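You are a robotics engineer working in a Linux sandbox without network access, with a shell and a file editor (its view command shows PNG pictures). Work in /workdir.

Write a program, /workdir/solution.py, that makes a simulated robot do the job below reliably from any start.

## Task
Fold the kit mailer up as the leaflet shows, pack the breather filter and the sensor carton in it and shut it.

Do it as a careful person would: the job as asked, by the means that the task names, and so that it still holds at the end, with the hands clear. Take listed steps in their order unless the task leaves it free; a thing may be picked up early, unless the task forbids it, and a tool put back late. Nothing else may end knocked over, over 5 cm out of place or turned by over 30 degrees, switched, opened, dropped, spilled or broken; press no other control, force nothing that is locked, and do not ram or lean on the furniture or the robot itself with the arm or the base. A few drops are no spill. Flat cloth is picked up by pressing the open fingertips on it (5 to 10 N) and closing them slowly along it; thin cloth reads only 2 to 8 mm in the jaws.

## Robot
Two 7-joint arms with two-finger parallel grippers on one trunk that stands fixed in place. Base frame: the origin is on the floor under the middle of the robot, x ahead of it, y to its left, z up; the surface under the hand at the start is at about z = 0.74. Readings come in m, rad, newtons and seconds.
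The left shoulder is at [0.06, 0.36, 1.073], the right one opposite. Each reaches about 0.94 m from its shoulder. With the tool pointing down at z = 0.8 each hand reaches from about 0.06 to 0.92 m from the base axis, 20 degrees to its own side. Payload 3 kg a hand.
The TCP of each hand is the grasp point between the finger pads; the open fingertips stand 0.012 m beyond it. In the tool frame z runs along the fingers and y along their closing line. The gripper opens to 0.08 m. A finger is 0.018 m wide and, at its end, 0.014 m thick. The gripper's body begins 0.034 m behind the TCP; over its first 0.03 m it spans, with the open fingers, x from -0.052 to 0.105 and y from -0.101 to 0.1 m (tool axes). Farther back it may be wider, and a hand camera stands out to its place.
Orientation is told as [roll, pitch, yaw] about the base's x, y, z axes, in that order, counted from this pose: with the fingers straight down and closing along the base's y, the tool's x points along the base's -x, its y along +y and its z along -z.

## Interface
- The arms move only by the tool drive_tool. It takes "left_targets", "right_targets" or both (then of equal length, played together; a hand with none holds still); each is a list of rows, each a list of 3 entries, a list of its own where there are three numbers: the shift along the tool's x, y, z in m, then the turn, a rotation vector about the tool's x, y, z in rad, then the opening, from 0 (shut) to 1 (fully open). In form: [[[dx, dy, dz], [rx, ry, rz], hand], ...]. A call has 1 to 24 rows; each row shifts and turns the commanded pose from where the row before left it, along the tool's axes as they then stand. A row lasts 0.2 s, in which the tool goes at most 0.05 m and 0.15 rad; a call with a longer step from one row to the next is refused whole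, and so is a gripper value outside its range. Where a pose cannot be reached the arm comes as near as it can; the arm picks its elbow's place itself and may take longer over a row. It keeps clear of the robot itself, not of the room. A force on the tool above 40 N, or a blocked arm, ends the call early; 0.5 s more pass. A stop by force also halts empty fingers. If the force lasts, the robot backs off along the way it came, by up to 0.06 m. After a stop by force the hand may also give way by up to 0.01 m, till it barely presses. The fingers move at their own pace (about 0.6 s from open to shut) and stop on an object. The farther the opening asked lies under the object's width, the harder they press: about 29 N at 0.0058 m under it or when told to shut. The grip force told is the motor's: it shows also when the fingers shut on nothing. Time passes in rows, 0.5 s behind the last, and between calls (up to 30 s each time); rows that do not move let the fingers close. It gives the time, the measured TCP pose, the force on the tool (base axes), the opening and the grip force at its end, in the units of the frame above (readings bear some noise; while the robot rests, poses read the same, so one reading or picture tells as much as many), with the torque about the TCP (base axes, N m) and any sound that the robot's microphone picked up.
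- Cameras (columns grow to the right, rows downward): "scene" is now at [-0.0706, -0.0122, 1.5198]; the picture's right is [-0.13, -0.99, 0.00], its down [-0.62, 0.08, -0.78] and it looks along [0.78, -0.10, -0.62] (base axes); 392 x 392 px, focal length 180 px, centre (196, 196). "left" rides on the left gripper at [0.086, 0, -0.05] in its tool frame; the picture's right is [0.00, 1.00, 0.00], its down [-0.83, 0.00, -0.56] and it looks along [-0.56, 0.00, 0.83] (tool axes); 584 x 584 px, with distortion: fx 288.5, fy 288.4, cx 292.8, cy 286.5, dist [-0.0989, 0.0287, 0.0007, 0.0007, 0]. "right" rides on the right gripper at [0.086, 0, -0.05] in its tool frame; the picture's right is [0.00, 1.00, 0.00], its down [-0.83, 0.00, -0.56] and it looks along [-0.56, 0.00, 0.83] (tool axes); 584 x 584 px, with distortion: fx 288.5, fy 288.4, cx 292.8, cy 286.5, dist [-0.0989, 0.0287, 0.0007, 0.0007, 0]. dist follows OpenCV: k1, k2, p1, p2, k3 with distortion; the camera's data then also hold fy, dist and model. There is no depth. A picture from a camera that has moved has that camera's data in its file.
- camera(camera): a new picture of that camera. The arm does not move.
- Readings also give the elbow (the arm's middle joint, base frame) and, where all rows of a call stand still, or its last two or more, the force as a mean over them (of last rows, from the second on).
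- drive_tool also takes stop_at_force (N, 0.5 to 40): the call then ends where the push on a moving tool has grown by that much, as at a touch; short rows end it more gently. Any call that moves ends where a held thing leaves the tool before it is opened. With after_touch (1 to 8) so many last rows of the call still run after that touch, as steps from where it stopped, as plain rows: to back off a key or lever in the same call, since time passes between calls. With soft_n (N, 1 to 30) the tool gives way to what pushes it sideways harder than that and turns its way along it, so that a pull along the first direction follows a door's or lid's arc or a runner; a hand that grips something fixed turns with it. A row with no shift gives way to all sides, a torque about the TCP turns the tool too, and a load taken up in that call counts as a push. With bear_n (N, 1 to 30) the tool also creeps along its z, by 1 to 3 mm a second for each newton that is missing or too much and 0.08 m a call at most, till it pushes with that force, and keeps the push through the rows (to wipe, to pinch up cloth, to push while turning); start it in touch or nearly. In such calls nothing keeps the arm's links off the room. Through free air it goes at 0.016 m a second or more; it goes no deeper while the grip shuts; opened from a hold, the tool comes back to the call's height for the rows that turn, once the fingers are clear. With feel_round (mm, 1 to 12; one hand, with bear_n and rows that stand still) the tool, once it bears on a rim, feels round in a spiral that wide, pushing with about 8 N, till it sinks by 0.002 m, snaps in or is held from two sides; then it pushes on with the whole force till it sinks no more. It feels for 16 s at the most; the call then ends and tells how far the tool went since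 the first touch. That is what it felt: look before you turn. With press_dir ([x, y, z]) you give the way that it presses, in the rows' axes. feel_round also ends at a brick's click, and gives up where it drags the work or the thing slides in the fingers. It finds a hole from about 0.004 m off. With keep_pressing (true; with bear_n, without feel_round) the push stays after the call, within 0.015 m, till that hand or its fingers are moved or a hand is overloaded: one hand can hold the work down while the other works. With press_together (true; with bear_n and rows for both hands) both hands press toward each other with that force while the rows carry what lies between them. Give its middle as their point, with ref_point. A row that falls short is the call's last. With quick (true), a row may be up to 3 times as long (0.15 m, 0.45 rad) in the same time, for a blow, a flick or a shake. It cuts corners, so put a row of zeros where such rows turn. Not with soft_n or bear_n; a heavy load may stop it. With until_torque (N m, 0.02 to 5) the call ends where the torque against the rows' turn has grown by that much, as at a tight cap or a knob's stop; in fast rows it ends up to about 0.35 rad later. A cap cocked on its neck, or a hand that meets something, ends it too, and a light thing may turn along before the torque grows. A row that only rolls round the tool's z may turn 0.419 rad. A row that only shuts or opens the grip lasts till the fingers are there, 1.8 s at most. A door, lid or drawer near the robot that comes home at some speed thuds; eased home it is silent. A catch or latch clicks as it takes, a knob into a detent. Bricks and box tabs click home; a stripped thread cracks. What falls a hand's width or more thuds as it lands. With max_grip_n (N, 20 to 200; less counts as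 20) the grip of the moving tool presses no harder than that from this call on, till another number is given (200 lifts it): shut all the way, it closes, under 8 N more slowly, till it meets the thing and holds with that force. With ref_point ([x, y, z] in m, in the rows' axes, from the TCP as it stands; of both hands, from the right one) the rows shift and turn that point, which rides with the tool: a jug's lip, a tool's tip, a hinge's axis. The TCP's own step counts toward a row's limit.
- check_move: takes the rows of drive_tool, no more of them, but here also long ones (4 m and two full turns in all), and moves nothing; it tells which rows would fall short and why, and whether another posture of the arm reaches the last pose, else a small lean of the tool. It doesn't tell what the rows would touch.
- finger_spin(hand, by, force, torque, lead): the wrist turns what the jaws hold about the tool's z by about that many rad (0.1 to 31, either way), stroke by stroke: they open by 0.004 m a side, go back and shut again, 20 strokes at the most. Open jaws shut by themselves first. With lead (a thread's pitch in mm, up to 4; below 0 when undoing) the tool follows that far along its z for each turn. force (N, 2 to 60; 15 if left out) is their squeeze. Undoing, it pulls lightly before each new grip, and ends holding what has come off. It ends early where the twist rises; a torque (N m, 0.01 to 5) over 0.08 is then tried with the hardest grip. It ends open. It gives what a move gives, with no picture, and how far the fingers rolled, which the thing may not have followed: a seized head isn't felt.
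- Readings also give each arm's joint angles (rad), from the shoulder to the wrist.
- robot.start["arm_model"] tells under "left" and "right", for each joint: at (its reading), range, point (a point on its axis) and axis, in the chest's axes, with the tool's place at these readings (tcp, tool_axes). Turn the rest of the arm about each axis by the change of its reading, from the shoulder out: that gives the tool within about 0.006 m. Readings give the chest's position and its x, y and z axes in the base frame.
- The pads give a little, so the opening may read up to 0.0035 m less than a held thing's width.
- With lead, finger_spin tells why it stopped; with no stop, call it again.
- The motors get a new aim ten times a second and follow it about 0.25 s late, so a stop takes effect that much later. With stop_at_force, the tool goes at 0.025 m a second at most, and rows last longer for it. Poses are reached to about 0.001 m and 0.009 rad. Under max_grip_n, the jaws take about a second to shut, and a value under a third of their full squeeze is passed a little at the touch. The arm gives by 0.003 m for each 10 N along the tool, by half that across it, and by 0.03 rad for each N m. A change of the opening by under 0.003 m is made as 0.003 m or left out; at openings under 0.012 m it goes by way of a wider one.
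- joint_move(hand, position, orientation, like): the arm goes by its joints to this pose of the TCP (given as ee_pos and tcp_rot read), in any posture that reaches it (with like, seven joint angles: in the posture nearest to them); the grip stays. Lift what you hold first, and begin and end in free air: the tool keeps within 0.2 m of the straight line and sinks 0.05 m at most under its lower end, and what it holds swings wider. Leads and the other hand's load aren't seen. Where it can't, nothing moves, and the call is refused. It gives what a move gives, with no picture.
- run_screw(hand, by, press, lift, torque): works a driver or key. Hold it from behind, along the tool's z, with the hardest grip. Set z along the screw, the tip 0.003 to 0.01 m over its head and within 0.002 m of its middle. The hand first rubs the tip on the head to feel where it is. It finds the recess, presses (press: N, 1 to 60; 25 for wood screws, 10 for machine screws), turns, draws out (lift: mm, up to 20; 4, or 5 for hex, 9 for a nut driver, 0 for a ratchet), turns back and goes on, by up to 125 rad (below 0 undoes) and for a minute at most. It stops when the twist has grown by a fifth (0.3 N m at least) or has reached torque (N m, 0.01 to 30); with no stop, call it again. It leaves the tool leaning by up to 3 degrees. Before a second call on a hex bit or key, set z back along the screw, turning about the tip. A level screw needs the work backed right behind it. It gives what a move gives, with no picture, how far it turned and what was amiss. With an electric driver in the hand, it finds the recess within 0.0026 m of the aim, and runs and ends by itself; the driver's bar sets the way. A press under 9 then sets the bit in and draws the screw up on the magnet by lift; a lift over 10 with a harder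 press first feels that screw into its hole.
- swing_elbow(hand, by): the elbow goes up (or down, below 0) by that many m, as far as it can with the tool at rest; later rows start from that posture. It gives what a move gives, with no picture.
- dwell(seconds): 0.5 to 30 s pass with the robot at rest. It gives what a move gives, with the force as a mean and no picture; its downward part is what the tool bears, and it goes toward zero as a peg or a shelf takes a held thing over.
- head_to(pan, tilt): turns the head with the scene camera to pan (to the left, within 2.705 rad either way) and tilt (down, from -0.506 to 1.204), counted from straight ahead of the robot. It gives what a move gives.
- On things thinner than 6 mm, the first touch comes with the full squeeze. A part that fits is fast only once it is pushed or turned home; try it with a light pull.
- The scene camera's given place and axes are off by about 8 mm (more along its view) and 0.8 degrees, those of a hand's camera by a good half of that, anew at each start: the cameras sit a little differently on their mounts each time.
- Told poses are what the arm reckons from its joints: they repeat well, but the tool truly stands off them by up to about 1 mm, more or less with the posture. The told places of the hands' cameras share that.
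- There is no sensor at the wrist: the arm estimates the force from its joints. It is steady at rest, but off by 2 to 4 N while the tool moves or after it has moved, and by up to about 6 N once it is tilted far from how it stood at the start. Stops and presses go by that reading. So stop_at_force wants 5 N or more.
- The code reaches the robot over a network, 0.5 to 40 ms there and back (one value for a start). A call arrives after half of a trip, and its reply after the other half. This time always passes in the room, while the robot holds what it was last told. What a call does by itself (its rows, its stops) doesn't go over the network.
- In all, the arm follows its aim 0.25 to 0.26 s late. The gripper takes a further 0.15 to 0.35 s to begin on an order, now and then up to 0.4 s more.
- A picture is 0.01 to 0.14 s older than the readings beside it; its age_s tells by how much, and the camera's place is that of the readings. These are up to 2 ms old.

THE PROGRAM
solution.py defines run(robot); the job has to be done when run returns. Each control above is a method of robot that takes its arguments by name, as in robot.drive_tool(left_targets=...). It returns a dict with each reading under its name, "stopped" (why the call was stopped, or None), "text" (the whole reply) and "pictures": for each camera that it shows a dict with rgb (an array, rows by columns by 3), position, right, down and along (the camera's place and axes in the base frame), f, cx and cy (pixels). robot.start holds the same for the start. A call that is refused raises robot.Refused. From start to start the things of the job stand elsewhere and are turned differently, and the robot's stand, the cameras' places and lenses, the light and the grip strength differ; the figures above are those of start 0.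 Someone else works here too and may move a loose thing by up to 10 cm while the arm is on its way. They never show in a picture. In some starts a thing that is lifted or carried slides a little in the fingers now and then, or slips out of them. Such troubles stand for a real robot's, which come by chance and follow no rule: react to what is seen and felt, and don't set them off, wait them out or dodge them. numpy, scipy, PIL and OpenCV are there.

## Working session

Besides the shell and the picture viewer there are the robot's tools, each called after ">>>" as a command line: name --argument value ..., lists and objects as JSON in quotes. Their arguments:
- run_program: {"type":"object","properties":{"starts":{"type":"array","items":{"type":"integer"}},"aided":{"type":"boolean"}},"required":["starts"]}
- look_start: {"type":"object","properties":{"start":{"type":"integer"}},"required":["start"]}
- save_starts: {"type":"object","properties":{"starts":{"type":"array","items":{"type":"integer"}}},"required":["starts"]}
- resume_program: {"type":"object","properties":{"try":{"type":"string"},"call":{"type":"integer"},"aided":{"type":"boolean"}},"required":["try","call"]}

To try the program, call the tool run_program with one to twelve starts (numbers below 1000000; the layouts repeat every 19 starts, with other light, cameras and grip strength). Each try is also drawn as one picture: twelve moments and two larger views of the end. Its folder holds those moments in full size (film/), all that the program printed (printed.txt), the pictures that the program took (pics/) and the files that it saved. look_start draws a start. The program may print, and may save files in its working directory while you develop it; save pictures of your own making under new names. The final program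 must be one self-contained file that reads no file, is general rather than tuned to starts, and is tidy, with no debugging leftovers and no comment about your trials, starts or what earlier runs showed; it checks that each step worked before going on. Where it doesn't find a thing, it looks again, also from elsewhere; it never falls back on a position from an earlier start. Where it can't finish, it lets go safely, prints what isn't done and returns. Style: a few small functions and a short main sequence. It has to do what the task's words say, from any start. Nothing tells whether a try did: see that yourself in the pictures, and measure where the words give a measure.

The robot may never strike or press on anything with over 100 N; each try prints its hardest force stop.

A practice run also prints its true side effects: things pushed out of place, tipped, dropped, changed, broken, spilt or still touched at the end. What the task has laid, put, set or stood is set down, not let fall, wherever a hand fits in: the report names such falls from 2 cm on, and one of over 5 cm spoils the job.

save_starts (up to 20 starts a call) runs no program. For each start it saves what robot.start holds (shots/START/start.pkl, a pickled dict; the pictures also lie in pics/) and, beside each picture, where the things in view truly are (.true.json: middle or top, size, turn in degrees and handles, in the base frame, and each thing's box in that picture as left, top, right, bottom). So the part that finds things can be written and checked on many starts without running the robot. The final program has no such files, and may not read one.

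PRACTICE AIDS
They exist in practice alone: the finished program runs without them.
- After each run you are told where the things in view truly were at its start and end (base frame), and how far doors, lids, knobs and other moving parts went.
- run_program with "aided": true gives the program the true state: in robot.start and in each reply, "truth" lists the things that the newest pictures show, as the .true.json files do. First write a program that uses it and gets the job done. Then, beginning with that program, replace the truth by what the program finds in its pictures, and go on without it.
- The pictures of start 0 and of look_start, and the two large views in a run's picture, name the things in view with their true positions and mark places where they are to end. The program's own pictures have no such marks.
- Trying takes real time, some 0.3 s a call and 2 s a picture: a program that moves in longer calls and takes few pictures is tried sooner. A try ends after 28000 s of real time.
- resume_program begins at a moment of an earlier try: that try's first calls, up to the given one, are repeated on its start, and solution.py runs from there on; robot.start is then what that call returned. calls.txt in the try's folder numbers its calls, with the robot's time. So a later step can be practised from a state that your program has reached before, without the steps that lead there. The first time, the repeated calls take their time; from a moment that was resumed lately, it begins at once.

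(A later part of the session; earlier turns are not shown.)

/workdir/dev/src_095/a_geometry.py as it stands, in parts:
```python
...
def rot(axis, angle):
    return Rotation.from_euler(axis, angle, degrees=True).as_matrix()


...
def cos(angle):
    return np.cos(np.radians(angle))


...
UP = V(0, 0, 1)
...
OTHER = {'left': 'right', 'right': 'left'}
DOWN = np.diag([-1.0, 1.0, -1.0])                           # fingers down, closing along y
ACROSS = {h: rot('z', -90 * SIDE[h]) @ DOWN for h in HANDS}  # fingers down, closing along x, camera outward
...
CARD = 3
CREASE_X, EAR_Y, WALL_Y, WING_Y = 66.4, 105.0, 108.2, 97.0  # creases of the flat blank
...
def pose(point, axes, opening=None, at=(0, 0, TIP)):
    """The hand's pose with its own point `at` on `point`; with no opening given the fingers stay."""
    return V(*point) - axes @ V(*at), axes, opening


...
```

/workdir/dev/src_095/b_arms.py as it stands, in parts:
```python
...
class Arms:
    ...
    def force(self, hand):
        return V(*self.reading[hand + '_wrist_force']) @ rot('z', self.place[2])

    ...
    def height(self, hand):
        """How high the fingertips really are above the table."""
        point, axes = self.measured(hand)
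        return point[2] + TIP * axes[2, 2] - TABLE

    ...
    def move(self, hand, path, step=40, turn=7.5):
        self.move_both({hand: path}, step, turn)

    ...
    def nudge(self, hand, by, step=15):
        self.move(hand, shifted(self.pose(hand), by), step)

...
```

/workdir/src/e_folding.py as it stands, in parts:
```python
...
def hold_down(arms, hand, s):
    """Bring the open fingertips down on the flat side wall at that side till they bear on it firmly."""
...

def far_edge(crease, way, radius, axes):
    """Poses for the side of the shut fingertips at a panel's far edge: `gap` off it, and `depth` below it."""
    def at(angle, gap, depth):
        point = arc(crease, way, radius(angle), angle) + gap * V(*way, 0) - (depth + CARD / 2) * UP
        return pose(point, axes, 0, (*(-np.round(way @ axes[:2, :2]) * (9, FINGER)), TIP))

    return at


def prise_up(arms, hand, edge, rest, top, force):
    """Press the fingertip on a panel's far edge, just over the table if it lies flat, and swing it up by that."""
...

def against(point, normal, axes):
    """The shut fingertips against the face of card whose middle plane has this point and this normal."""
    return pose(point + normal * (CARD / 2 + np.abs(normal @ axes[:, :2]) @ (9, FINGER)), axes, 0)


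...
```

```bash
cd /workdir && for s in 7 8 17 18 10; do echo "--- $s"; cat runs/101_start$s/log.txt | cut -c1-200 | grep -v items; done; diff dev/src_095/e_folding.py src/e_folding.py | head -150
```

```text
--- 7
== 0 find the blank call 0 t=0
  1 home:251 @[393.1  13.7 -28. ] l[520. 401. 248.] F[-2. -0.  0.] r[ 520. -401.  248.] F[-2.  0. -0.]
== 1 stand the carton aside call 11 t=17 edge 254 err [-0.1 -0.9  0.1]
== 2 stand the filter aside call 22 t=39
== 3 raise the front wall call 33 t=59
  34 views_from:473 l[ 30. 189. 380.] F[-4. -0.  0.] r[  30. -191.  382.] F[-0.  1. -1.]
  37 LOOK [392.2  13.3 -28.4] err [-0.5 -0.6  0.1] front=1(0) n=621 2s
  38 home:251 l[-73. 401. 249.] F[-2. -1. -0.] r[ 309. -303.  248.] F[-0.  1. -1.]
  41 hold_down:642 l[  0. 192.  23.] F[-1.  1.  0.]
  42 hold_down:643 l[ -0. 192.   9.] F[-2.  1.  2.]
  43 hold_down:645 l[ -0. 192.   5.] F[-4.  0.  7.]
  44 hold_down:647 l[ -0. 192.   5.] F[-6.  1. 18.]
  45 hold_down:647 l[ -0. 192.   5.] F[-4. -0. 25.]
  46 hold_down:647 l[ -0. 192.   5.] F[-1.  1. 25.]
  47 raise_front:698 l[ -0. 192.   5.] F[-1.  1. 25.] r[-149.  -60.  198.] F[-1.  0. -1.]
  48 prise_up:662 l[ -0. 192.   5.] F[-1.  1. 25.] r[-149.   90.    2.] F[0. 0. 1.]
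  49 prise_up:664 l[ -0. 192.   5.] F[-1.  1. 25.] r[-150.   90.    2.] F[-1. -4. 11.]
  50 prise_up:669 l[ -0. 192.   5.] F[-1.  1. 25.] r[-149.   90.    3.] F[-0.  1.  0.]
  51 prise_up:672 l[  0. 193.   5.] F[ 0.  1. 24.] r[-141.   90.    3.] F[-12.  -3.   2.]
  52 prise_up:672 l[  1. 193.   5.] F[ 1.  1. 24.] r[-141.   90.    3.] F[-13.  -5.   3.]
  53 prise_up:672 l[  1. 193.   5.] F[ 1.  1. 24.] r[-141.   90.    3.] F[-13.  -5.   3.]
  54 prise_up:674 @[395.2  13.2 -27.8] l[  1. 193.   5.] F[ 1.  1. 24.] r[-141.   90.    3.] F[-13.  -5.   3.]
  55 prise_up:676 @[399.8  12.  -26.8] l[  1. 193.   5.] F[ 4.  1. 24.] r[-106.   91.   50.] F[-1.  1. -1.]
  57 raise_front:700 l[  1. 193.   5.] F[ 3.  1. 24.] r[-32.  51.  22.] F[0. 1. 0.]
  59 raise_front:702 l[  1. 193.   5.] F[ 3.  1. 24.] r[-68.  51.  48.] F[ 1. -0. -1.]
  60 raise_front:703 l[  1. 193.   5.] F[ 3.  1. 24.] r[-98.  52.  54.] F[ 3. -0. -1.]
  61 raise_front:704 l[  1. 193.   5.] F[ 2.  2. 24.] r[-119.  -29.  143.] F[-1.  2. -1.]
  62 raise_front:705 @[397.2  13.  -27.2] l[ -3. 192. 117.] F[-2. -1.  0.]
  63 home:251 l[-72. 398. 249.] F[-2. -1. -0.] r[ 310. -297.  249.] F[ 1. -0.  1.]
  66 views_from:473 l[ 29. 189. 380.] F[-4.  0.  1.] r[  30. -189.  379.] F[-1. -2. -2.]
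  69 LOOK [396.9  12.4 -27.1] err [-0.3 -0.7  0.1] front=1(-0) n=623 2s
PRINT raise the front wall: the front crease stands at 1 degrees
  69 WITHDRAW
--- 8
== 0 find the blank call 0 t=0
  1 home:251 @[ 444.  -102.   -32.9] l[519. 401. 248.] F[-0. -2. -1.] r[ 520. -400.  248.] F[-0.  1. -1.]
== 1 stand the carton aside call 11 t=18 edge 306 err [-0.1  0.6 -0.4]
== 2 stand the filter aside call 22 t=38
== 3 raise the front wall call 33 t=56
  34 views_from:473 l[ 30. 189. 380.] F[1. 0. 1.] r[  29. -190.  378.] F[ 1.  1. -2.]
  37 LOOK [ 442.9 -101.4  -33.4] err [-1.2  0.6 -0.4] front=-0(0) n=559 2s
  38 home:251 l[-212.  461.  248.] F[ 0. -2. -0.] r[ 229. -207.  247.] F[-1. -0. -1.]
  41 hold_down:642 l[ -1. 190.  23.] F[-1.  0.  1.]
  42 hold_down:643 l[ -1. 191.   8.] F[-0.  1. -2.]
  43 hold_down:645 l[ -1. 191.   5.] F[-1.  0.  5.]
  44 hold_down:647 l[ -1. 191.   5.] F[-3.  2. 16.]
  45 hold_down:647 l[ -1. 191.   5.] F[-3.  0. 21.]
  46 hold_down:647 l[ -1. 191.   5.] F[-0.  1. 20.]
  47 raise_front:698 r[-149.  -58.  201.] F[-1. -0. -1.]
  48 prise_up:662 l[ -1. 191.   5.] F[-0.  1. 20.] r[-149.   92.    4.] F[-0. -1. -1.]
  49 prise_up:664 l[ -1. 191.   5.] F[-0.  1. 20.] r[-149.   93.    1.] F[-0. -1.  0.]
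  50 prise_up:669 l[ -1. 191.   5.] F[-0.  1. 20.] r[-150.   92.    1.] F[-0. -1. -2.]
  51 prise_up:672 r[-140.   92.    2.] F[-12.  -3.   2.]
  52 prise_up:672 @[ 447.4 -103.4  -32.1] r[-139.   92.    2.] F[-14.  -5.   3.]
  53 prise_up:672 r[-139.   92.    2.] F[-14.  -5.   3.]
  54 prise_up:674 r[-138.   91.    4.] F[-12.  -4.  -1.]
  55 prise_up:676 front=54 @[ 452.8 -105.6  -31. ] r[-109.   92.   53.] F[-9. -3.  4.]
  57 raise_front:700 front=24 r[-33.  53.  23.] F[ 0. -1.  0.]
  59 raise_front:702 r[-69.  53.  49.] F[ 1. -0. -0.]
  60 raise_front:703 r[-99.  53.  55.] F[ 2. -2. -1.]
  61 raise_front:704 r[-119.  -27.  145.] F[ 0. -0. -2.]
  62 raise_front:705 l[ -4. 191. 116.] F[ 1. -0. -2.]
  63 home:251 l[-211.  459.  248.] F[ 1. -1. -0.] r[ 229. -201.  249.] F[ 0. -1. -1.]
  66 views_from:473 l[ 30. 189. 381.] F[ 1. -1.  0.] r[  29. -190.  380.] F[-1. -0. -1.]
  69 LOOK [ 451.2 -105.7  -30.9] err [-0.9  0.7 -0.5] front=26(24) n=570 2s
PRINT raise the front wall: the front crease stands at 26 degrees
  69 WITHDRAW
--- 17
== 0 find the blank call 0 t=0
  1 home:251 @[469.8 -98.6 124.6] l[519. 400. 248.] F[-0. -1. -2.] r[ 520. -400.  248.] F[ 0. -0.  2.]
== 1 stand the carton aside call 11 t=18 edge 255 err [1.1 1.4 0.4]
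PRINT stand the carton aside: the fingers missed the carton
  17 WITHDRAW
--- 18
== 0 find the blank call 0 t=0
  1 home:251 @[497.7  96.8  36.5] l[519. 401. 248.] F[ 1. -1.  0.] r[ 520. -400.  249.] F[0. 1. 1.]
== 1 stand the carton aside call 11 t=19 edge 355 err [-0.1 -0.2 -0. ]
== 2 stand the filter aside call 22 t=42
== 3 raise the front wall call 33 t=62
  34 views_from:473 l[ 31. 190. 379.] F[ 0. -0.  0.] r[  29. -189.  381.] F[ 1. -1. -0.]
  37 LOOK [497.1  96.4  36.4] err [-0.5 -0.3 -0. ] front=1(0) n=596 2s
  38 home:251 l[199. 231. 246.] F[-0. -0.  2.] r[-277. -413.  248.] F[-0.  0. -0.]
  41 hold_down:642 r[   0. -192.   22.] F[-0. -0. -1.]
  42 hold_down:643 r[  -0. -192.    8.] F[2. 2. 2.]
  43 hold_down:645 r[  -0. -192.    6.] F[-1.  1.  6.]
  44 hold_down:647 r[  -0. -192.    5.] F[-1.  2. 16.]
  45 hold_down:647 r[  -0. -192.    5.] F[-1.  1. 22.]
  46 hold_down:647 r[  -0. -192.    5.] F[ 0.  3. 24.]
  47 raise_front:698 l[-149.   58.  201.] F[ 1.  1. -0.] r[  -0. -192.    5.] F[ 0.  3. 24.]
  48 prise_up:662 l[-149.  -91.    4.] F[0. 0. 2.] r[  -0. -192.    5.] F[ 1.  3. 25.]
  49 prise_up:664 l[-149.  -92.    1.] F[-2.  1.  4.] r[  -0. -192.    5.] F[ 1.  3. 24.]
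  50 prise_up:669 l[-149.  -92.    1.] F[-0. -0.  1.] r[  -0. -192.    5.] F[ 1.  3. 24.]
  51 prise_up:672 @[500.   98.   35.7] l[-140.  -91.    1.] F[-9.  2.  2.] r[   1. -192.    5.] F[ 3.  2. 23.]
  52 prise_up:672 @[502.6  98.6  35.2] l[-138.  -91.    1.] F[-12.   4.   2.] r[   1. -193.    5.] F[ 6.  1. 22.]
  53 prise_up:672 l[-138.  -91.    1.] F[-13.   6.   3.] r[   2. -193.    5.] F[ 7.  1. 22.]
  54 prise_up:674 l[-137.  -90.    2.] F[-12.   5.  -0.] r[   2. -193.    5.] F[ 7.  1. 22.]
  55 prise_up:676 front=51 @[512.  102.   32.9] l[-109.  -91.   51.] F[-5.  1.  2.] r[   2. -194.    5.] F[ 9. -0. 21.]
  57 raise_front:700 front=22 l[-31. -52.  23.] F[2. 1. 1.] r[   1. -193.    5.] F[ 5. -0. 22.]
  59 raise_front:702 l[-68. -52.  50.] F[1. 1. 1.] r[   1. -193.    5.] F[ 6. -0. 21.]
  60 raise_front:703 l[-98. -53.  55.] F[ 1.  0. -0.] r[   1. -193.    5.] F[ 6.  0. 22.]
  61 raise_front:704 l[-118.   27.  145.] F[1. 1. 2.] r[   1. -193.    5.] F[ 6. -0. 21.]
  62 raise_front:705 @[509.  100.6  33.1] r[  -3. -193.  114.] F[-1.  1. -1.]
  63 home:251 l[199. 226. 250.] F[2. 2. 0.] r[-277. -409.  248.] F[ 0.  1. -1.]
  66 views_from:473 l[ 30. 190. 380.] F[ 1. -2.  0.] r[  29. -189.  380.] F[-1.  0.  1.]
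  69 LOOK [508.6 100.2  33.4] err [-0.3 -0.4  0.2] front=22(22) n=601 2s
PRINT raise the front wall: the front crease stands at 22 degrees
  69 WITHDRAW
--- 10
== 0 find the blank call 0 t=0
  1 home:251 @[ 532.1   43.7 -179.5] l[520. 400. 249.] F[ 2. -2. -0.] r[ 520. -401.  248.] F[-1.  2.  1.]
== 1 stand the carton aside call 11 t=18 edge 306 err [ 0.3 -0.2  0. ]
== 2 stand the filter aside call 22 t=40
== 3 raise the front wall call 33 t=60
  34 views_from:473 l[ 29. 191. 381.] F[-0. -2.  2.] r[  30. -190.  379.] F[-0.  1.  1.]
  37 LOOK [532.4  43.2 180.5] err [ 0.2 -0.4  0. ] front=-1(0) n=599 2s
  38 home:251 l[   9. -357.  249.] F[0. 2. 2.] r[ 17. 443. 247.] F[-0. -1.  2.]
  41 hold_down:642 r[ -1. 192.  23.] F[-1.  2.  2.]
  42 hold_down:643 r[ -1. 192.   8.] F[-0. -1. -1.]
  43 hold_down:645 r[ -1. 192.   5.] F[ 2. -0.  5.]
  44 hold_down:647 r[ -1. 192.   5.] F[ 1.  1. 17.]
  45 hold_down:647 r[ -1. 192.   5.] F[ 2. -0. 22.]
  46 hold_down:647 r[ -1. 192.   5.] F[-1. -1. 21.]
  47 raise_front:698 l[-151.  -60.  201.] F[1. 0. 1.] r[ -1. 192.   5.] F[-1. -1. 22.]
  48 prise_up:662 l[-152.   91.    5.] F[-0. -0.  2.] r[ -1. 192.   5.] F[-2. -1. 22.]
  49 prise_up:664 l[-152.   91.    2.] F[2. 0. 3.] r[ -1. 192.   5.] F[-2. -1. 21.]
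  50 prise_up:669 l[-152.   91.    2.] F[0. 0. 1.] r[ -1. 192.   5.] F[-2. -1. 22.]
  51 prise_up:672 @[ 530.   44. -179.] l[-141.   90.    3.] F[-6. -0. -1.] r[ -0. 192.   5.] F[ 2. -0. 22.]
  52 prise_up:672 @[ 525.2   44.  -178. ] l[-138.   87.    4.] F[-13.  -3.  -1.] r[  1. 192.   5.] F[ 6.  2. 23.]
  53 prise_up:672 l[-138.   87.    4.] F[-13.  -4.  -1.] r[  1. 192.   5.] F[ 6.  2. 23.]
  54 prise_up:674 front=3 l[-138.   87.    6.] F[-13.  -4.  -2.] r[  1. 192.   5.] F[ 6.  2. 23.]
  55 prise_up:676 front=20 l[-108.   91.   52.] F[-1.  1. -0.] r[  1. 192.   5.] F[ 5. -0. 21.]
  57 raise_front:700 l[-34.  52.  24.] F[ 1. -1. -0.] r[  1. 192.   5.] F[ 5. -0. 21.]
  59 raise_front:702 l[-70.  52.  51.] F[ 1.  3. -0.] r[  1. 192.   5.] F[ 5. -0. 21.]
  60 raise_front:703 l[-100.   51.   56.] F[2. 1. 0.] r[  1. 192.   5.] F[ 5. -0. 21.]
  61 raise_front:704 l[-121.  -28.  146.] F[-0.  1.  1.] r[  1. 192.   5.] F[ 4. -0. 21.]
  62 raise_front:705 r[  1. 193. 117.] F[-2.  0. -1.]
  63 home:251 l[   9. -350.  248.] F[1. 2. 2.] r[ 16. 439. 249.] F[-2. -1. -0.]
  66 views_from:473 l[ 29. 190. 380.] F[1. 0. 1.] r[  29. -190.  380.] F[-3. -1.  1.]
  69 LOOK [525.3  43.3 181.9] err [-0.1 -0.4  0. ] front=19(20) n=593 2s
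PRINT raise the front wall: the front crease stands at 19 degrees
  69 WITHDRAW
5,9c5,11
< def press_on(arms, hand, point, axes, force, sideways=0):
<     """Bring the open fingertips down on flat card till they bear on it with that force."""
<     on_card = CARD - min((axes @ V(x, y, 0))[2] for x in (-9, 9) for y in (-54, 54))
<     arms.move(hand, [pose((*point, 90), axes, 80), pose((*point, on_card + 18), axes)])
<     arms.move(hand, pose((*point, on_card + 3), axes), 5)
---
> def hold_down(arms, hand, s):
>     """Bring the open fingertips down on the flat side wall at that side till they bear on it firmly."""
>     def at(height):
>         return pose((0, 192 * s, CARD + 9 * sin(15) + height), rot('x', -15 * s) @ rot('z', -90 * s) @ DOWN, 80)
> 
>     arms.move(hand, [at(145), at(85), at(18)])
>     arms.move(hand, at(3), 5)
11c13
<     arms.move(hand, pose((*point, on_card - 1.5), axes), 0.5)
---
>     arms.move(hand, at(-1.5), 0.5)
13c15
<         arms.nudge(hand, np.clip((arms.force(hand) - free - V(sideways, 0, force)) * 0.34, -5, 5), 3)
---
>         arms.nudge(hand, np.clip((arms.force(hand) - free - 24 * UP) * 0.34, -5, 5), 3)
25,33c27,44
< def prise_up(arms, hand, edge, top, push):
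<     """Press the fingertip against the edge of flat card, just over the table, and swing it up by that edge."""
<     arms.move(hand, [edge(0, 7, -height) for height in (80, 15, 3.5)])
<     before = arms.height(hand)
<     arms.move(hand, edge(0, 7, 1.2), 0.4)
<     hover = 3.5 - (before - arms.height(hand)) + 0.7
<     arms.move(hand, [edge(0, 7, -hover), edge(0, -push, -hover)], 1.2)
<     arms.move(hand, edge(0, -push, -4.5), 1.5)
<     arms.move(hand, [edge(angle, -push, 1.5) for angle in np.linspace(0, top, 21)[2:]])
---
> def prise_up(arms, hand, edge, rest, top, force):
>     """Press the fingertip on a panel's far edge, just over the table if it lies flat, and swing it up by that."""
>     if rest < 6:
>         arms.move(hand, [edge(0, 7, -height) for height in (80, 15, 3.5)])
>         before = arms.height(hand)
>         arms.move(hand, edge(0, 7, 1.2), 0.4)
>         rest, depth = 0, before - arms.height(hand) - 4.2
>     else:
>         arms.move(hand, edge(rest, 12, -60))
>         depth = 3
>     arms.move(hand, edge(rest, 7, depth), 15)
>     free, push = arms.force(hand)[0], 7
>     for _ in range(3):
>         arms.move(hand, edge(rest, -push, depth), 1.2)
>         push = min(15, push + max(0, force - abs(arms.force(hand)[0] - free)))
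>     arms.move(hand, edge(rest + 4 * (rest == 0), -push, 1.5), 1.5)
>     angles = np.linspace(rest + 6, max(rest + 6, top), 19)
>     arms.move(hand, [edge(angle, -np.interp(angle, (25, 56), (push, 8)), 1.5) for angle in angles])
41,46d51
< def facing(mailer):
<     """The hand that suits the front wall as the blank is turned, and the half of the wall that it takes."""
<     hand = 'right' if mailer['turn'] > 0 else 'left'
<     return hand, SIDE[hand] if cos(mailer['turn']) > 0 else -SIDE[hand]
< 
< 
50c55
<         radius, lean = blend(angle, (56, 90), (60, 48), (5, 22))
---
>         radius, lean, aside = blend(angle, (56, 100), (60, 48), (5, 22), (0, 40))
52c57
<         return pose(point, rot('x', -lean * s) @ upright, 0, (0, s * FINGER, TIP))
---
>         return pose(point + (4, aside * s, 0), rot('x', -lean * s) @ upright, 0, (0, s * FINGER, TIP))
54c59
<     arms = job.arms
---
>     arms, mailer = job.arms, job.mailer
56,68c61,74
<     hand, s = facing(job.mailer)
<     other, crease = OTHER[hand], (-CREASE_X, 40 * s)
<     upright, leaning = rot('z', -90 * s) @ DOWN, rot('z', -30 * s) @ rot('y', 35) @ DOWN
<     arms.home(other, hand)
<     arms.move_both({hand: pose((-150, 110 * s, 200), upright, 0), other: pose((50, -70 * s, 150), leaning, 80)})
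<     press_on(arms, other, (26, -8 * s), leaning, 24, 4)
<     prise_up(arms, hand, far_edge(crease, (-1, 0), lambda angle: LID_X - CREASE_X, on_face(0)[1]), 56, 7)
<     arms.move(hand, [on_face(a) for a in (*range(70, 151, 5), 153, 156)], 5)
<     arms.wait(2)
<     arms.move(hand, [on_face(a) for a in range(150, 60, -10)], 8)
<     arms.nudge(hand, (-20, 40 * s, 90), 30)
<     arms.nudge(other, (20, -20 * s, 120), 30)
<     arms.home(other, hand)
---
>     s = 1 if sin(mailer['turn']) > 0 else -1
>     hand = 'right' if sin(mailer['turn']) > s * cos(mailer['turn']) else 'left'
>     crease, upright = (-CREASE_X, -90 * s), rot('z', -90 * s) @ DOWN
>     arms.home(*HANDS)
>     hold_down(arms, OTHER[hand], -s)
>     arms.move(hand, pose((-150, 60 * s, 200), upright, 0))
>     prise_up(arms, hand, far_edge(crease, (-1, 0), lambda angle: LID_X - CREASE_X, on_face(0)[1]), mailer['front'], 56, 13)
>     arms.move(hand, [on_face(a) for a in (*range(65, 151, 5), 153, 156)], 5)
>     arms.wait(8)
>     arms.move(hand, [on_face(a) for a in range(150, 90, -10)], 8)
>     arms.nudge(hand, (-30, 0, 5), 8)
>     arms.nudge(hand, (-20, 80 * s, 90), 30)
>     arms.nudge(OTHER[hand], 120 * UP, 30)
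>     arms.home(*HANDS)
87c93
<         prise_up(arms, 'left', edge, 38, 7)
---
>         prise_up(arms, 'left', edge, 0, 38, 9)
104c110
<     arms, mailer, leaning = job.arms, job.mailer, rot('x', 15) @ ACROSS['right']
---
>     arms, mailer = job.arms, job.mailer
106,107c112,113
<     arms.move_both({'left': pose((250, 40, 280), ACROSS['left'], 0), 'right': pose((0, -192, 150), leaning, 80)})
<     press_on(arms, 'right', (0, -192), leaning, 24)
---
>     hold_down(arms, 'right', -1)
>     arms.move('left', pose((250, 40, 280), ACROSS['left'], 0))
152c158
<     arms.move(hand, aside(arms, hand))
---
>     arms.attempt(hand, aside(arms, hand))
180c186,187
<     pinch_front(job, *facing(job.mailer))
---
>     hand = 'right' if job.mailer['turn'] > 0 else 'left'
>     pinch_front(job, hand, SIDE[hand] if abs(job.mailer['turn']) < 150 else -SIDE[hand])
216c223
<     'wing': ([68.5] * 7, [WING_Y] * 7, [40] * 7, [150] * 7,
---
>     'wing': ([68.5] * 7, [WING_Y] * 7, (40, 40, 40, 40, 38, 33, 30), [150] * 7,
334c341
<             arms.move(hand, [at(25, 26), at(14, 26)], 1)
---
>             arms.move(hand, [at(25, 26), at(10, 26)], 1)
```

```bash
cd /workdir && for r in 100_start18 100_start8 096_start18 096_start10; do echo "--- $r"; awk '/== 3/,/== 4/' runs/$r/log.txt | cut -c1-170 | grep -E "prise|raise_front|!|LOOK"; done; grep -h "!" runs/09[3-9]*/log.txt | grep -E "raise_front|prise|press_on" | cut -c1-160 | head -40
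```

```text
--- 100_start18
  37 LOOK [497.5  96.5  36.3] err [-0.2 -0.2 -0.1] front=1(0) n=598 2s
  47 raise_front:696 l[-149.   60.  199.] F[ 1. -1. -1.] r[   1. -194.    5.] F[-2.  1. 23.]
  48 prise_up:665 l[-150.  -50.    3.] F[ 1. -2. -0.] r[   1. -194.    5.] F[-3.  1. 22.]
  49 prise_up:667 l[-150.  -50.    1.] F[-2.  1.  7.] r[   1. -194.    5.] F[-2.  1. 22.]
  50 prise_up:669 @[500.   98.   35.7] l[-139.  -50.    2.] F[-9.  3.  4.] r[   2. -194.    5.] F[ 2. -2. 21.]
  51 prise_up:670 l[-139.  -50.    4.] F[-8.  3. -0.] r[   2. -194.    5.] F[ 2. -2. 21.]
  52 prise_up:674 ri=8 rt=8 front=12 @[533.2 104.2  27.7] t16 l[-112.  -49.   49.] F[-10.   5.   0.] r[   4. -194.    5.] F[ 8. -0. 19.]
  53 raise_front:698 ri=0 rt=-0 front=0 @[546.8 112.8  23.1] l[-34. -50.  22.] F[1. 1. 0.] r[   2. -195.    5.] F[ 5. -1. 22.]
  55 raise_front:700 l[-98. -51.  52.] F[ 1. -0.  1.] r[   2. -195.    5.] F[ 5. -1. 21.]
  56 raise_front:701 l[-118.  -11.  143.] F[0. 0. 0.] r[   2. -195.    5.] F[ 5. -1. 21.]
  57 raise_front:702 r[  -1. -192.  114.] F[-0.  2.  0.]
  64 LOOK [544.3 111.8  23.3] err [-0.4 -0.5  0.1] front=26(0) n=589 2s
--- 100_start8
  37 LOOK [ 442.9 -101.9  -33.4] err [-1.1  0.1 -0.5] front=-1(0) n=554 2s
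  47 raise_front:696 l[ -0. 193.   5.] F[-1. -2. 22.] r[-149.  -59.  202.] F[-1.  0. -2.]
  48 prise_up:665 l[ -0. 193.   5.] F[-2. -2. 22.] r[-151.   52.    5.] F[ 1. -0. -0.]
  49 prise_up:667 l[ -0. 193.   5.] F[-2. -2. 22.] r[-150.   52.    1.] F[1. 1. 3.]
  50 prise_up:669 @[ 446.6 -103.   -32.1] l[  1. 193.   5.] F[ 1. -2. 21.] r[-139.   51.    1.] F[-8. -4.  1.]
  51 prise_up:670 front=3 l[  1. 193.   5.] F[ 1. -2. 21.] r[-139.   51.    5.] F[-6. -2. -2.]
  52 prise_up:674 li=6 lt=5 front=23 @[ 472.8 -110.   -26. ] t12 l[  3. 192.   5.] F[11. -3. 20.] r[-113.   50.   51.] F[-12.  -3.  -1.]
  53 raise_front:698 li=0 lt=-0 front=13 @[ 469.2 -112.2  -26.3] l[  2. 193.   5.] F[ 8. -3. 22.] r[-35.  52.  23.] F[ 1. -1. -1.]
  55 raise_front:700 l[  2. 192.   5.] F[ 8. -3. 23.] r[-98.  52.  53.] F[ 1. -0. -1.]
  56 raise_front:701 l[  2. 193.   5.] F[ 6. -3. 23.] r[-118.   11.  144.] F[ 2. -0. -1.]
  57 raise_front:702 l[ -2. 193. 116.] F[ 1. -0. -0.]
  64 LOOK [ 466.9 -110.7  -27. ] err [-0.7  0.3 -0.5] front=14(13) n=624 2s
--- 096_start18
  37 LOOK [497.4  96.5  36.2] err [-0.3 -0.2 -0.2] front=1(0) n=598 2s
  50 ! prise_up:663 stopped in row 17 (left hand): the force on the tool passed its limit at 40 N (the readings are from after the stop); the commanded pose is now the me
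  53 prise_up:665 front=57 r[-111.  -41.   54.] F[-12.  -3.  10.]
  54 raise_front:695 rfe=-25 front=146 lfe=-25 r[-38. -39.  28.] F[-12.   0.  17.]
  56 raise_front:697 rfe=-11 front=82 lfe=-12 r[-101.  -40.   52.] F[2. 1. 1.]
  65 LOOK [497.1  97.5  36.5] err [-0.2 -0.4 -0.1] front=82(82) n=619 2s
--- 096_start10
  37 LOOK [532.3  43.4 180.6] err [ 0.2 -0.2  0.1] front=0(0) n=594 2s
  50 ! prise_up:663 stopped in row 14 (left hand): the force on the tool passed its limit at 40 N (the readings are from after the stop); the commanded pose is now the me
  52 prise_up:664 front=3 r[-140.   40.    6.] F[-10.  -2.   1.]
  53 prise_up:665 front=55 @[529.8  43.2 179.5] r[-112.   40.   53.] F[-7. -2.  3.]
  54 raise_front:695 rfe=-16 lfe=-16 front=143 r[-40.  39.  31.] F[-2.  1. 18.]
  56 raise_front:697 rfe=-9 lfe=-9 front=81 r[-101.   39.   53.] F[-1.  0.  0.]
  65 LOOK [530.4  44.  179.7] err [-0.  -0.4 -0. ] front=81(81) n=517 2s
  50 ! prise_up:663 stopped in row 14 (left hand): the force on the tool passed its limit at 40 N (the readings are from after the stop); the commanded pose is 
  50 ! prise_up:663 stopped in row 17 (left hand): the force on the tool passed its limit at 40 N (the readings are from after the stop); the commanded pose is 
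  51 ! prise_up:664 stopped in row 2 (right hand): the force on the tool passed its limit at 40 N (the readings are from after the stop); the commanded pose is 
  50 ! prise_up:663 stopped in row 14 (right hand): the force on the tool passed its limit at 40 N (the readings are from after the stop); the commanded pose is
  50 ! prise_up:663 stopped in row 16 (right hand): the force on the tool passed its limit at 40 N 
  54 ! raise_front:695 stopped in row 3 (right hand): the force on the tool passed its limit at 53 N 
  52 ! prise_up:665 stopped in row 11 (right hand): the force on the tool passed its limit at 40 N 
```

```bash
cd /workdir && python3 - <<'E'
import re
p='src/e_folding.py'; s=open(p).read()
a=s.index('def hold_down'); b=s.index('def far_edge')
s=s[:a]+'''def hold_down(arms, hand, point, axes):
    """Bring the open fingertips down on flat card till they bear on it firmly."""
    def at(height):
        return pose((*point, CARD + 9 * abs(axes[2, 0]) + height), axes, 80)

    arms.move(hand, [at(145), at(85), at(18)])
    arms.move(hand, at(3), 5)
    free = arms.force(hand)
    arms.move(hand, at(-1.5), 0.5)
    for _ in range(3):
        arms.nudge(hand, np.clip((arms.force(hand) - free - 26 * UP) * 0.34, -5, 5), 3)


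'''+s[b:]
a=s.index('def prise_up'); b=s.index('def against')
s=s[:a]+'''def prise_up(arms, hand, edge, rest, top):
    """Press the fingertip on a panel's far edge, just over the table if it lies flat, and swing it up by that."""
    if rest < 6:
        arms.move(hand, [edge(0, 7, -height) for height in (80, 15, 4.5)])
        before = arms.height(hand)
        arms.move(hand, edge(0, 7, 1.2), 0.4)
        hover = 4.5 - (before - arms.height(hand)) + 0.7
        arms.move(hand, [edge(0, 7, -hover), edge(0, -7, -hover)], 1.2)
        arms.move(hand, edge(4, -7, 1.5), 1.5)
        rest, depth = 0, 1.5
    else:
        depth = min(12, rest - 3)
        arms.move(hand, [edge(rest, 12, -60), edge(rest, 7, depth)], 15)
        arms.move(hand, edge(rest, -6, depth), 2)
    arms.move(hand, [edge(angle, -7, depth) for angle in np.linspace(rest + 6, max(rest + 6, top), 19)])


'''+s[b:]
s=s.replace("hold_down(arms, OTHER[hand], -s)","hold_down(arms, OTHER[hand], (40, -170 * s), rot('y', 15) @ rot('z', 180 * (cos(mailer['turn']) < 0)) @ DOWN)")
s=s.replace("mailer['front'], 56, 13)","mailer['front'], 56)").replace("edge, 0, 38, 9)","edge, 0, 38)")
s=s.replace("hold_down(arms, 'right', -1)","hold_down(arms, 'right', (0, -192), rot('x', 15) @ ACROSS['right'])")
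s=s.replace("(-CREASE_X, -90 * s), rot","(-CREASE_X, -75 * s), rot").replace("(5, 22), (0, 40))","(5, 22), (0, 35))").replace("point + (4, aside * s, 0)","point + (2, aside * s, 0)")
open(p,'w').write(s)
E
./mk2 last=4 v=front from=101_start18:3 chunk=prise_up,raise_front; ./mk2 last=4 v=front from=101_start18:3
```

```text
resume at call 33
resume at call 33
```

>>> resume_program --try "101_start18" --call 33 --aided true

```text
start 18: the program ran to its end; ended at 136 s after 34 calls; force stops 0; side effects: none; picture: runs/102_start18/film.png
truly, at the start (base frame, m): kit mailer middle [0.498, 0.097, 0.741], turned -54.0 degrees; breather filter middle [0.825, 0.341, 0.76], turned 87.0 degrees; kit mailer inside top [0.501, 0.099, 0.743], turned -54.0 degrees; sensor carton middle [0.704, -0.174, 0.754], turned 171.0 degrees; kit mailer right inner wall middle [0.621, -0.072, 0.741], turned to 0.0 degrees (shut 90.0, open 0.0); kit mailer right wall top middle [0.601, -0.044, 0.741], turned to 0.0 degrees (shut 90.0, open 0.0); kit mailer right outer wall middle [0.58, -0.016, 0.741], turned to 0.0 degrees (shut 90.0, open 0.0); kit mailer right front ear middle [0.499, -0.069, 0.741], turned to -0.0 degrees (shut 90.0, open 0.0); kit mailer right back ear middle [0.655, 0.045, 0.741], turned to 0.0 degrees (shut 90.0, open 0.0); kit mailer right lid wing middle [0.727, 0.115, 0.741], turned to 0.0 degrees (shut 90.0, open 0.0); kit mailer front wall middle [0.419, 0.039, 0.741], turned to 0.0 degrees (shut 90.0, open 0.0); kit mailer back wall middle [0.577, 0.155, 0.741], turned to -0.0 degrees (shut 90.0, open 0.0); clipboard middle [0.94, -0.36, 0.749], turned -85.0 degrees
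truly, at the end (base frame, m): kit mailer middle [0.513, 0.114, 0.742], turned -61.0 degrees; breather filter middle [0.592, 0.43, 0.76], turned 87.0 degrees; kit mailer inside top [0.516, 0.116, 0.743], turned -61.0 degrees; sensor carton middle [0.589, -0.43, 0.754], turned -180.0 degrees; kit mailer right inner wall middle [0.616, -0.069, 0.742], turned to 0.0 degrees (shut 90.0, open 0.0); kit mailer right front ear middle [0.497, -0.05, 0.753], turned to 0.0 degrees (shut 90.0, open 0.0); kit mailer right wall top middle [0.599, -0.039, 0.741], turned to 0.0 degrees (shut 90.0, open 0.0); kit mailer left wall top middle [0.427, 0.266, 0.742], turned to -0.0 degrees (shut 90.0, open 0.0); kit mailer left inner wall middle [0.41, 0.296, 0.742], turned to -0.0 degrees (shut 90.0, open 0.0); kit mailer left outer wall middle [0.444, 0.235, 0.742], turned to 0.0 degrees (shut 90.0, open 0.0); kit mailer right outer wall middle [0.582, -0.008, 0.741], turned to -0.0 degrees (shut 90.0, open 0.0); kit mailer left back ear middle [0.531, 0.279, 0.742], turned to 0.0 degrees (shut 90.0, open 0.0); kit mailer left front ear middle [0.364, 0.184, 0.753], turned to -0.0 degrees (shut 90.0, open 0.0); kit mailer right back ear middle [0.663, 0.044, 0.742], turned to 0.3 degrees (shut 90.0, open 0.0); kit mailer left lid wing middle [0.624, 0.315, 0.742], turned to 0.0 degrees (shut 90.0, open 0.0); kit mailer back wall middle [0.598, 0.162, 0.742], turned to 0.0 degrees (shut 90.0, open 0.0)
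truly, parts that move: kit mailer right inner wall turns from 90 (shut) to 0 (open) degrees: 0 at the start, 0 to 0.2 on the way, 0 at the end; kit mailer right wall top turns from 90 (shut) to 0 (open) degrees: 0 at the start, -0.2 to 0 on the way, 0 at the end; kit mailer right outer wall turns from 90 (shut) to 0 (open) degrees: 0 at the start, 0 to 0.2 on the way, -0 at the end; kit mailer right front ear turns from 90 (shut) to 0 (open) degrees: -0 at the start, -0 to -0 on the way, 0 at the end; kit mailer right back ear turns from 90 (shut) to 0 (open) degrees: 0 at the start, 0 to 0.3 on the way, 0.3 at the end; kit mailer right lid wing turns from 90 (shut) to 0 (open) degrees: 0 at the start, 0 to 0.3 on the way, 0.3 at the end; kit mailer front wall turns from 90 (shut) to 0 (open) degrees: 0 at the start, 0 to 44.4 on the way, 21.8 at the end; kit mailer back wall turns from 90 (shut) to 0 (open) degrees: -0 at the start, -0 to -0 on the way, 0 at the end
raise the front wall: the front crease stands at 22 degrees
```

```bash
cd /workdir && ./lg 1 170
```

```text
runs/102_start18
== 3 raise the front wall call 33 t=62
  34 views_from:473 @[497.6  96.6  36.4] l[ 30. 191. 379.] F[ 0. -0.  0.] r[  29. -189.  381.] F[ 1.  0. -0.]
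  37 LOOK [497.   96.6  36.4] err [-0.6 -0.  -0. ] front=0(0) n=598 2s
  38 home:251 l[199. 231. 247.] F[ 0. -1.  3.] r[-277. -413.  248.] F[ 0.  1. -0.]
  41 hold_down:642 r[  39. -172.   22.] F[1. 2. 2.]
  42 hold_down:643 r[  40. -171.    8.] F[1. 3. 0.]
  43 hold_down:645 r[  40. -171.    6.] F[-2.  3.  7.]
  44 hold_down:647 r[  40. -171.    5.] F[-5.  2. 17.]
  45 hold_down:647 r[  40. -171.    5.] F[-4.  3. 22.]
  46 hold_down:647 r[  40. -171.    5.] F[ 3.  2. 23.]
  47 raise_front:695 l[-151.   60.  200.] F[ 0. -1.  1.] r[  40. -171.    5.] F[ 5.  3. 21.]
  48 prise_up:662 l[-150.  -75.    5.] F[ 0. -1.  1.] r[  40. -171.    5.] F[ 3.  2. 23.]
  49 prise_up:664 l[-151.  -76.    1.] F[ 1. -0.  5.] r[  40. -171.    5.] F[ 3.  2. 22.]
  50 prise_up:666 l[-141.  -75.    1.] F[-10.   2.   2.] r[  40. -171.    5.] F[ 4.  2. 22.]
  51 prise_up:667 l[-141.  -75.    2.] F[-10.   3.   0.] r[  40. -171.    5.] F[ 4.  2. 22.]
  52 ! prise_up:673 left hand out of reach, approached as far as the arm can: row 17 (row 17: the arm would meet the other arm; short by 0.003 m and 0.0 rad)
  52 prise_up:673 front=44 @[501.   99.   35.7] l[-121.  -75.   45.] F[-9.  3.  4.] r[  41. -172.    5.] F[ 9.  0. 20.]
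  54 raise_front:697 front=22 @[515.  115.   29.5] l[-42. -41.  16.] F[1. 1. 1.] r[  40. -171.    5.] F[ 4.  2. 23.]
  56 raise_front:699 l[-79. -41.  42.] F[1. 2. 1.] r[  40. -171.    5.] F[ 4.  2. 24.]
  57 raise_front:700 l[-109.  -41.   48.] F[2. 1. 0.] r[  40. -171.    5.] F[ 4.  2. 22.]
  58 raise_front:701 l[-130.   39.  138.] F[ 0. -1.  2.] r[  40. -171.    5.] F[ 4.  3. 23.]
  59 raise_front:702 @[512.8 113.6  29.4] r[  35. -171.  113.] F[ 0.  1. -1.]
  60 home:251 l[192. 225. 243.] F[1. 1. 1.] r[-280. -413.  248.] F[-0. -0.  1.]
  63 views_from:473 l[ 30. 190. 381.] F[ 1. -1.  0.] r[  31. -190.  381.] F[-1. -0.  0.]
  66 LOOK [512.2 113.4  29.6] err [-0.6 -0.2  0.1] front=22(22) n=621 2s
PRINT raise the front wall: the front crease stands at 22 degrees
  66 WITHDRAW
```

```bash
cd /workdir && grep -rhoE "hardest[^;]*" runs/*/printed.txt 2>/dev/null | head -3; for d in runs/*; do grep -hE "limit at ([5-9][0-9]|[0-9]{3}) N" $d/log.txt $d/printed.txt $d/calls.txt 2>/dev/null | sed -E "s#^#$(basename $d) #" | cut -c1-170; done | sort -u | tail -30; for r in 097 098 099; do for d in runs/${r}*; do echo "-- $d"; grep -E "!|press_on|prise" $d/log.txt | cut -c1-150 | tail -8; done; done | head -90
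```

```text
016_start0    ! stops so far: 1, the hardest at 57 N stopped in row 3 (right hand): the force on the tool passed its limit at 57 N (the readings are from after the stop);
022_start0    ! left hand out of reach, approached as far as the arm can: row 3 (row 3: the arm would meet the other arm; short by 0.03 m and 0.0 rad) the left forearm le
025_start0    ! stopped in row 3 (right hand): the force on the tool passed its limit at 108 N (the readings are from after the stop); the commanded pose is now the measu
038_start0    ! stopped in row 6 (left hand): the force on the tool passed its limit at 120 N (the readings are from after the stop); the commanded pose is now the measur
039_start0    ! stopped in row 6 (left hand): the force on the tool passed its limit at 50 N (the readings are from after the stop); the commanded pose is now the measure
045_start0    ! stopped in row 13 (left hand): the force on the tool passed its limit at 59 N (the readings are from after the stop); the commanded pose is now the measur
049_start0    ! stopped in row 5 (left hand): the force on the tool passed its limit at 55 N (the readings are from after the stop); the commanded pose is now the measure
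057_start0    ! stopped in row 3 (right hand): the force on the tool passed its limit at 60 N (the readings are from after the stop); the commanded pose is now the measur
057_start0    ! stopped in row 3 (right hand): the force on the tool passed its limit at 61 N (the readings are from after the stop); the commanded pose is now the measur
072_start7   53 ! prise_up:639 stopped in row 13 (right hand): the force on the tool passed its limit at 54 N (the readings are from after the stop); the commanded pose i
092_start0   328 ! take_hold:762 stopped in row 5 (right hand): the force on the tool passed its limit at 143 N (the readings are from after the stop); the commanded pose
097_start8   54 ! raise_front:695 stopped in row 3 (right hand): the force on the tool passed its limit at 53 N 
-- runs/097_start8
  48 prise_up:659 l[-150.   41.    3.] F[-1.  0. -2.] r[26. -7.  8.] F[ 1. -0. 25.]
  49 prise_up:661 l[-149.   42.    1.] F[-3.  2.  9.] r[26. -7.  8.] F[ 1. -0. 25.]
  50 ! prise_up:663 stopped in row 16 (right hand): the force on the tool passed its limit at 40 N 
  50 prise_up:663 @[ 445.6 -104.4  -33.3] l[-141.   41.    1.] F[ 1. -2.  0.]
  51 prise_up:663 l[-139.   41.    2.] F[-8.  1.  0.] r[26. -8.  8.] F[ 0. -1. 29.]
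  52 prise_up:664 l[-139.   41.    3.] F[-6.  1. -0.] r[26. -8.  8.] F[ 0. -2. 29.]
  53 prise_up:665 front=53 l[-113.   41.   51.] F[-11.   2.   6.] r[26. -7.  8.] F[ 1. -1. 28.]
  54 ! raise_front:695 stopped in row 3 (right hand): the force on the tool passed its limit at 53 N 
-- runs/098_start8
  58 ! probe:1265 stopped in row 12 (right hand): the force on the tool passed its limit at 40 N 
  107 ! probe:1265 stopped in row 13 (right hand): the force on the tool passed its limit at 40 N 
  146 ! probe:1259 left hand out of reach, approached as far as the arm can: row 2 (row 2: the arm would meet the other arm; short by 0.023 m and 0.01
-- runs/099_start8
  47 press_on:645 r[25. -8.  8.] F[ 1. -0. 16.]
  48 prise_up:659 l[-151.   40.    2.] F[ 1. -1.  0.]
  49 prise_up:661 l[-151.   41.    1.] F[-2.  1. 10.]
  50 prise_up:663 @[ 446.4 -105.   -33.8] l[-137.   40.    2.] F[-10.   2.   2.]
  51 prise_up:664 l[-137.   40.    2.] F[-9.  2. -0.]
  52 ! prise_up:665 stopped in row 11 (right hand): the force on the tool passed its limit at 40 N 
  52 prise_up:665 front=4 @[ 449.  -107.4  -34.6] l[-130.   40.   27.] F[ 0. -2. -1.]
  53 prise_up:665 l[-106.   40.   51.] F[-2.  1.  1.] r[28. -9.  8.] F[-0. -4. 23.]
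```

```bash
cd /workdir && python3 - <<'E'
p='src/e_folding.py'; s=open(p).read()
s=s.replace("(40, -170 * s), rot('y', 15) @ rot('z', 180 * (cos(mailer['turn']) < 0)) @ DOWN)","(50, -152 * s), rot('x', 28 * s) @ rot('z', 90 * s) @ DOWN)")
open(p,'w').write(s)
E
./mk2 last=4 v=front from=101_start18:3
```

```text
resume at call 33
```

>>> resume_program --try "101_start18" --call 33 --aided true

```text
start 18: the program ran to its end; ended at 110 s after 23 calls; force stops 3, the hardest at 49 N; side effects: sk box front is still touched; sk box right back ear is still touched; sk box right side is still touched; picture: runs/103_start18/film.png
truly, at the start (base frame, m): kit mailer middle [0.498, 0.097, 0.741], turned -54.0 degrees; breather filter middle [0.825, 0.341, 0.76], turned 87.0 degrees; kit mailer inside top [0.501, 0.099, 0.743], turned -54.0 degrees; sensor carton middle [0.704, -0.174, 0.754], turned 171.0 degrees; kit mailer right inner wall middle [0.621, -0.072, 0.741], turned to 0.0 degrees (shut 90.0, open 0.0); kit mailer right wall top middle [0.601, -0.044, 0.741], turned to 0.0 degrees (shut 90.0, open 0.0); kit mailer right outer wall middle [0.58, -0.016, 0.741], turned to 0.0 degrees (shut 90.0, open 0.0); kit mailer right front ear middle [0.499, -0.069, 0.741], turned to -0.0 degrees (shut 90.0, open 0.0); kit mailer right back ear middle [0.655, 0.045, 0.741], turned to 0.0 degrees (shut 90.0, open 0.0); kit mailer right lid wing middle [0.727, 0.115, 0.741], turned to 0.0 degrees (shut 90.0, open 0.0); kit mailer front wall middle [0.419, 0.039, 0.741], turned to 0.0 degrees (shut 90.0, open 0.0); kit mailer back wall middle [0.577, 0.155, 0.741], turned to -0.0 degrees (shut 90.0, open 0.0); clipboard middle [0.94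, -0.36, 0.749], turned -85.0 degrees
truly, at the end (base frame, m): kit mailer middle [0.54, 0.126, 0.741], turned -69.0 degrees; breather filter middle [0.592, 0.43, 0.76], turned 87.0 degrees; kit mailer inside top [0.544, 0.127, 0.743], turned -69.0 degrees; sensor carton middle [0.589, -0.43, 0.754], turned -180.0 degrees; kit mailer right outer wall middle [0.591, -0.004, 0.741], turned to -0.0 degrees (shut 90.0, open 0.0); kit mailer right wall top middle [0.604, -0.037, 0.742], turned to 1.1 degrees (shut 90.0, open 0.0); kit mailer right back ear middle [0.68, 0.036, 0.741], turned to 0.0 degrees (shut 90.0, open 0.0); kit mailer right inner wall middle [0.617, -0.069, 0.742], turned to 0.4 degrees (shut 90.0, open 0.0); kit mailer front wall middle [0.465, 0.096, 0.769], turned to 62.3 degrees (shut 90.0, open 0.0); kit mailer right front ear middle [0.515, -0.029, 0.768], turned to 0.0 degrees (shut 90.0, open 0.0); kit mailer right lid wing middle [0.767, 0.085, 0.742], turned to 0.3 degrees (shut 90.0, open 0.0); kit mailer back wall middle [0.632, 0.162, 0.741], turned to -0.0 degrees (shut 90.0, open 0.0); kit mailer left front ear middle [0.416, 0.222, 0.768], turned to -0.0 degrees (shut 90.0, open 0.0); kit mailer lid middle [0.721, 0.197, 0.741], turned to 0.0 degrees (shut 90.0, open 0.0); kit mailer left outer wall middle [0.489, 0.256, 0.742], turned to 0.3 degrees (shut 90.0, open 0.0); kit mailer left wall top middle [0.476, 0.289, 0.742], turned to -0.0 degrees (shut 90.0, open 0.0)
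truly, parts that move: kit mailer right inner wall turns from 90 (shut) to 0 (open) degrees: 0 at the start, 0 to 0.4 on the way, 0.4 at the end; kit mailer right wall top turns from 90 (shut) to 0 (open) degrees: 0 at the start, 0 to 1.1 on the way, 1.1 at the end; kit mailer right outer wall turns from 90 (shut) to 0 (open) degrees: 0 at the start, -1 to 0.2 on the way, -0 at the end; kit mailer right front ear turns from 90 (shut) to 0 (open) degrees: -0 at the start, -0 to -0 on the way, 0 at the end; kit mailer right back ear turns from 90 (shut) to 0 (open) degrees: 0 at the start, -1 to 0.2 on the way, 0 at the end; kit mailer right lid wing turns from 90 (shut) to 0 (open) degrees: 0 at the start, 0 to 0.3 on the way, 0.3 at the end; kit mailer front wall turns from 90 (shut) to 0 (open) degrees: 0 at the start, 0 to 67.4 on the way, 62.3 at the end; kit mailer back wall turns from 90 (shut) to 0 (open) degrees: -0 at the start, -0 to -0 on the way, -0 at the end
raise the front wall: a hand did not get to its place
```

```bash
cd /workdir && ./lg 1 170 | tail -22
```

```text
  37 LOOK [497.1  96.6  36.4] err [-0.5 -0.1 -0. ] front=0(0) n=602 2s
  38 home:251 l[199. 231. 247.] F[-0. -1.  3.] r[-277. -413.  248.] F[ 1.  2. -0.]
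  41 hold_down:642 r[  50. -152.   25.] F[-0.  1.  1.]
  42 hold_down:643 r[  50. -152.   10.] F[-1.  2. -0.]
  43 hold_down:645 r[  51. -152.    7.] F[-2.  3.  4.]
  44 hold_down:647 r[  51. -152.    7.] F[-4.  2. 15.]
  45 hold_down:647 r[  51. -152.    7.] F[-2.  3. 20.]
  46 hold_down:647 r[  51. -152.    7.] F[-0.  3. 24.]
  47 raise_front:695 l[-148.   57.  200.] F[ 1. -1. -1.] r[  51. -152.    7.] F[-1.  2. 24.]
  48 prise_up:662 l[-149.  -78.    4.] F[ 0. -1. -1.] r[  51. -152.    7.] F[-1.  2. 24.]
  49 prise_up:664 l[-149.  -78.    1.] F[ 2. -0.  7.] r[  51. -152.    7.] F[-0.  2. 24.]
  50 prise_up:666 l[-140.  -77.    2.] F[-11.   2.   1.] r[  51. -152.    7.] F[ 3.  2. 22.]
  51 prise_up:667 l[-140.  -77.    2.] F[-12.   4.  -0.] r[  51. -152.    7.] F[ 3.  2. 22.]
  52 prise_up:673 front=56 @[500.   98.2  35.6] l[-111.  -77.   53.] F[-9.  5.  8.] r[  52. -153.    7.] F[ 6.  2. 21.]
  53 ! raise_front:697 stopped in row 20 (left hand): the force on the tool passed its limit at 49 N 
  53 raise_front:697 front=67 @[523.  122.8  25.8] l[-67. -44.  57.] F[-1.  3. -0.]
  54 ! raise_front:697 stopped in row 6 (left hand): the force on the tool passed its limit at 47 N 
  54 raise_front:697 front=65 @[534.2 125.   22.8] l[-61. -43.  55.] F[-0.  1.  2.] w2/6 r[  53. -153.    7.] F[ 2. -0.  4.]
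  55 ! raise_front:697 stopped in row 6 (left hand): the force on the tool passed its limit at 48 N 
  55 raise_front:697 @[540.2 126.   21.3] l[-59. -43.  54.] F[-1.  2.  5.] w2/7 r[  54. -154.    7.] F[3. 0. 2.]
PRINT raise the front wall: a hand did not get to its place
  55 WITHDRAW
```

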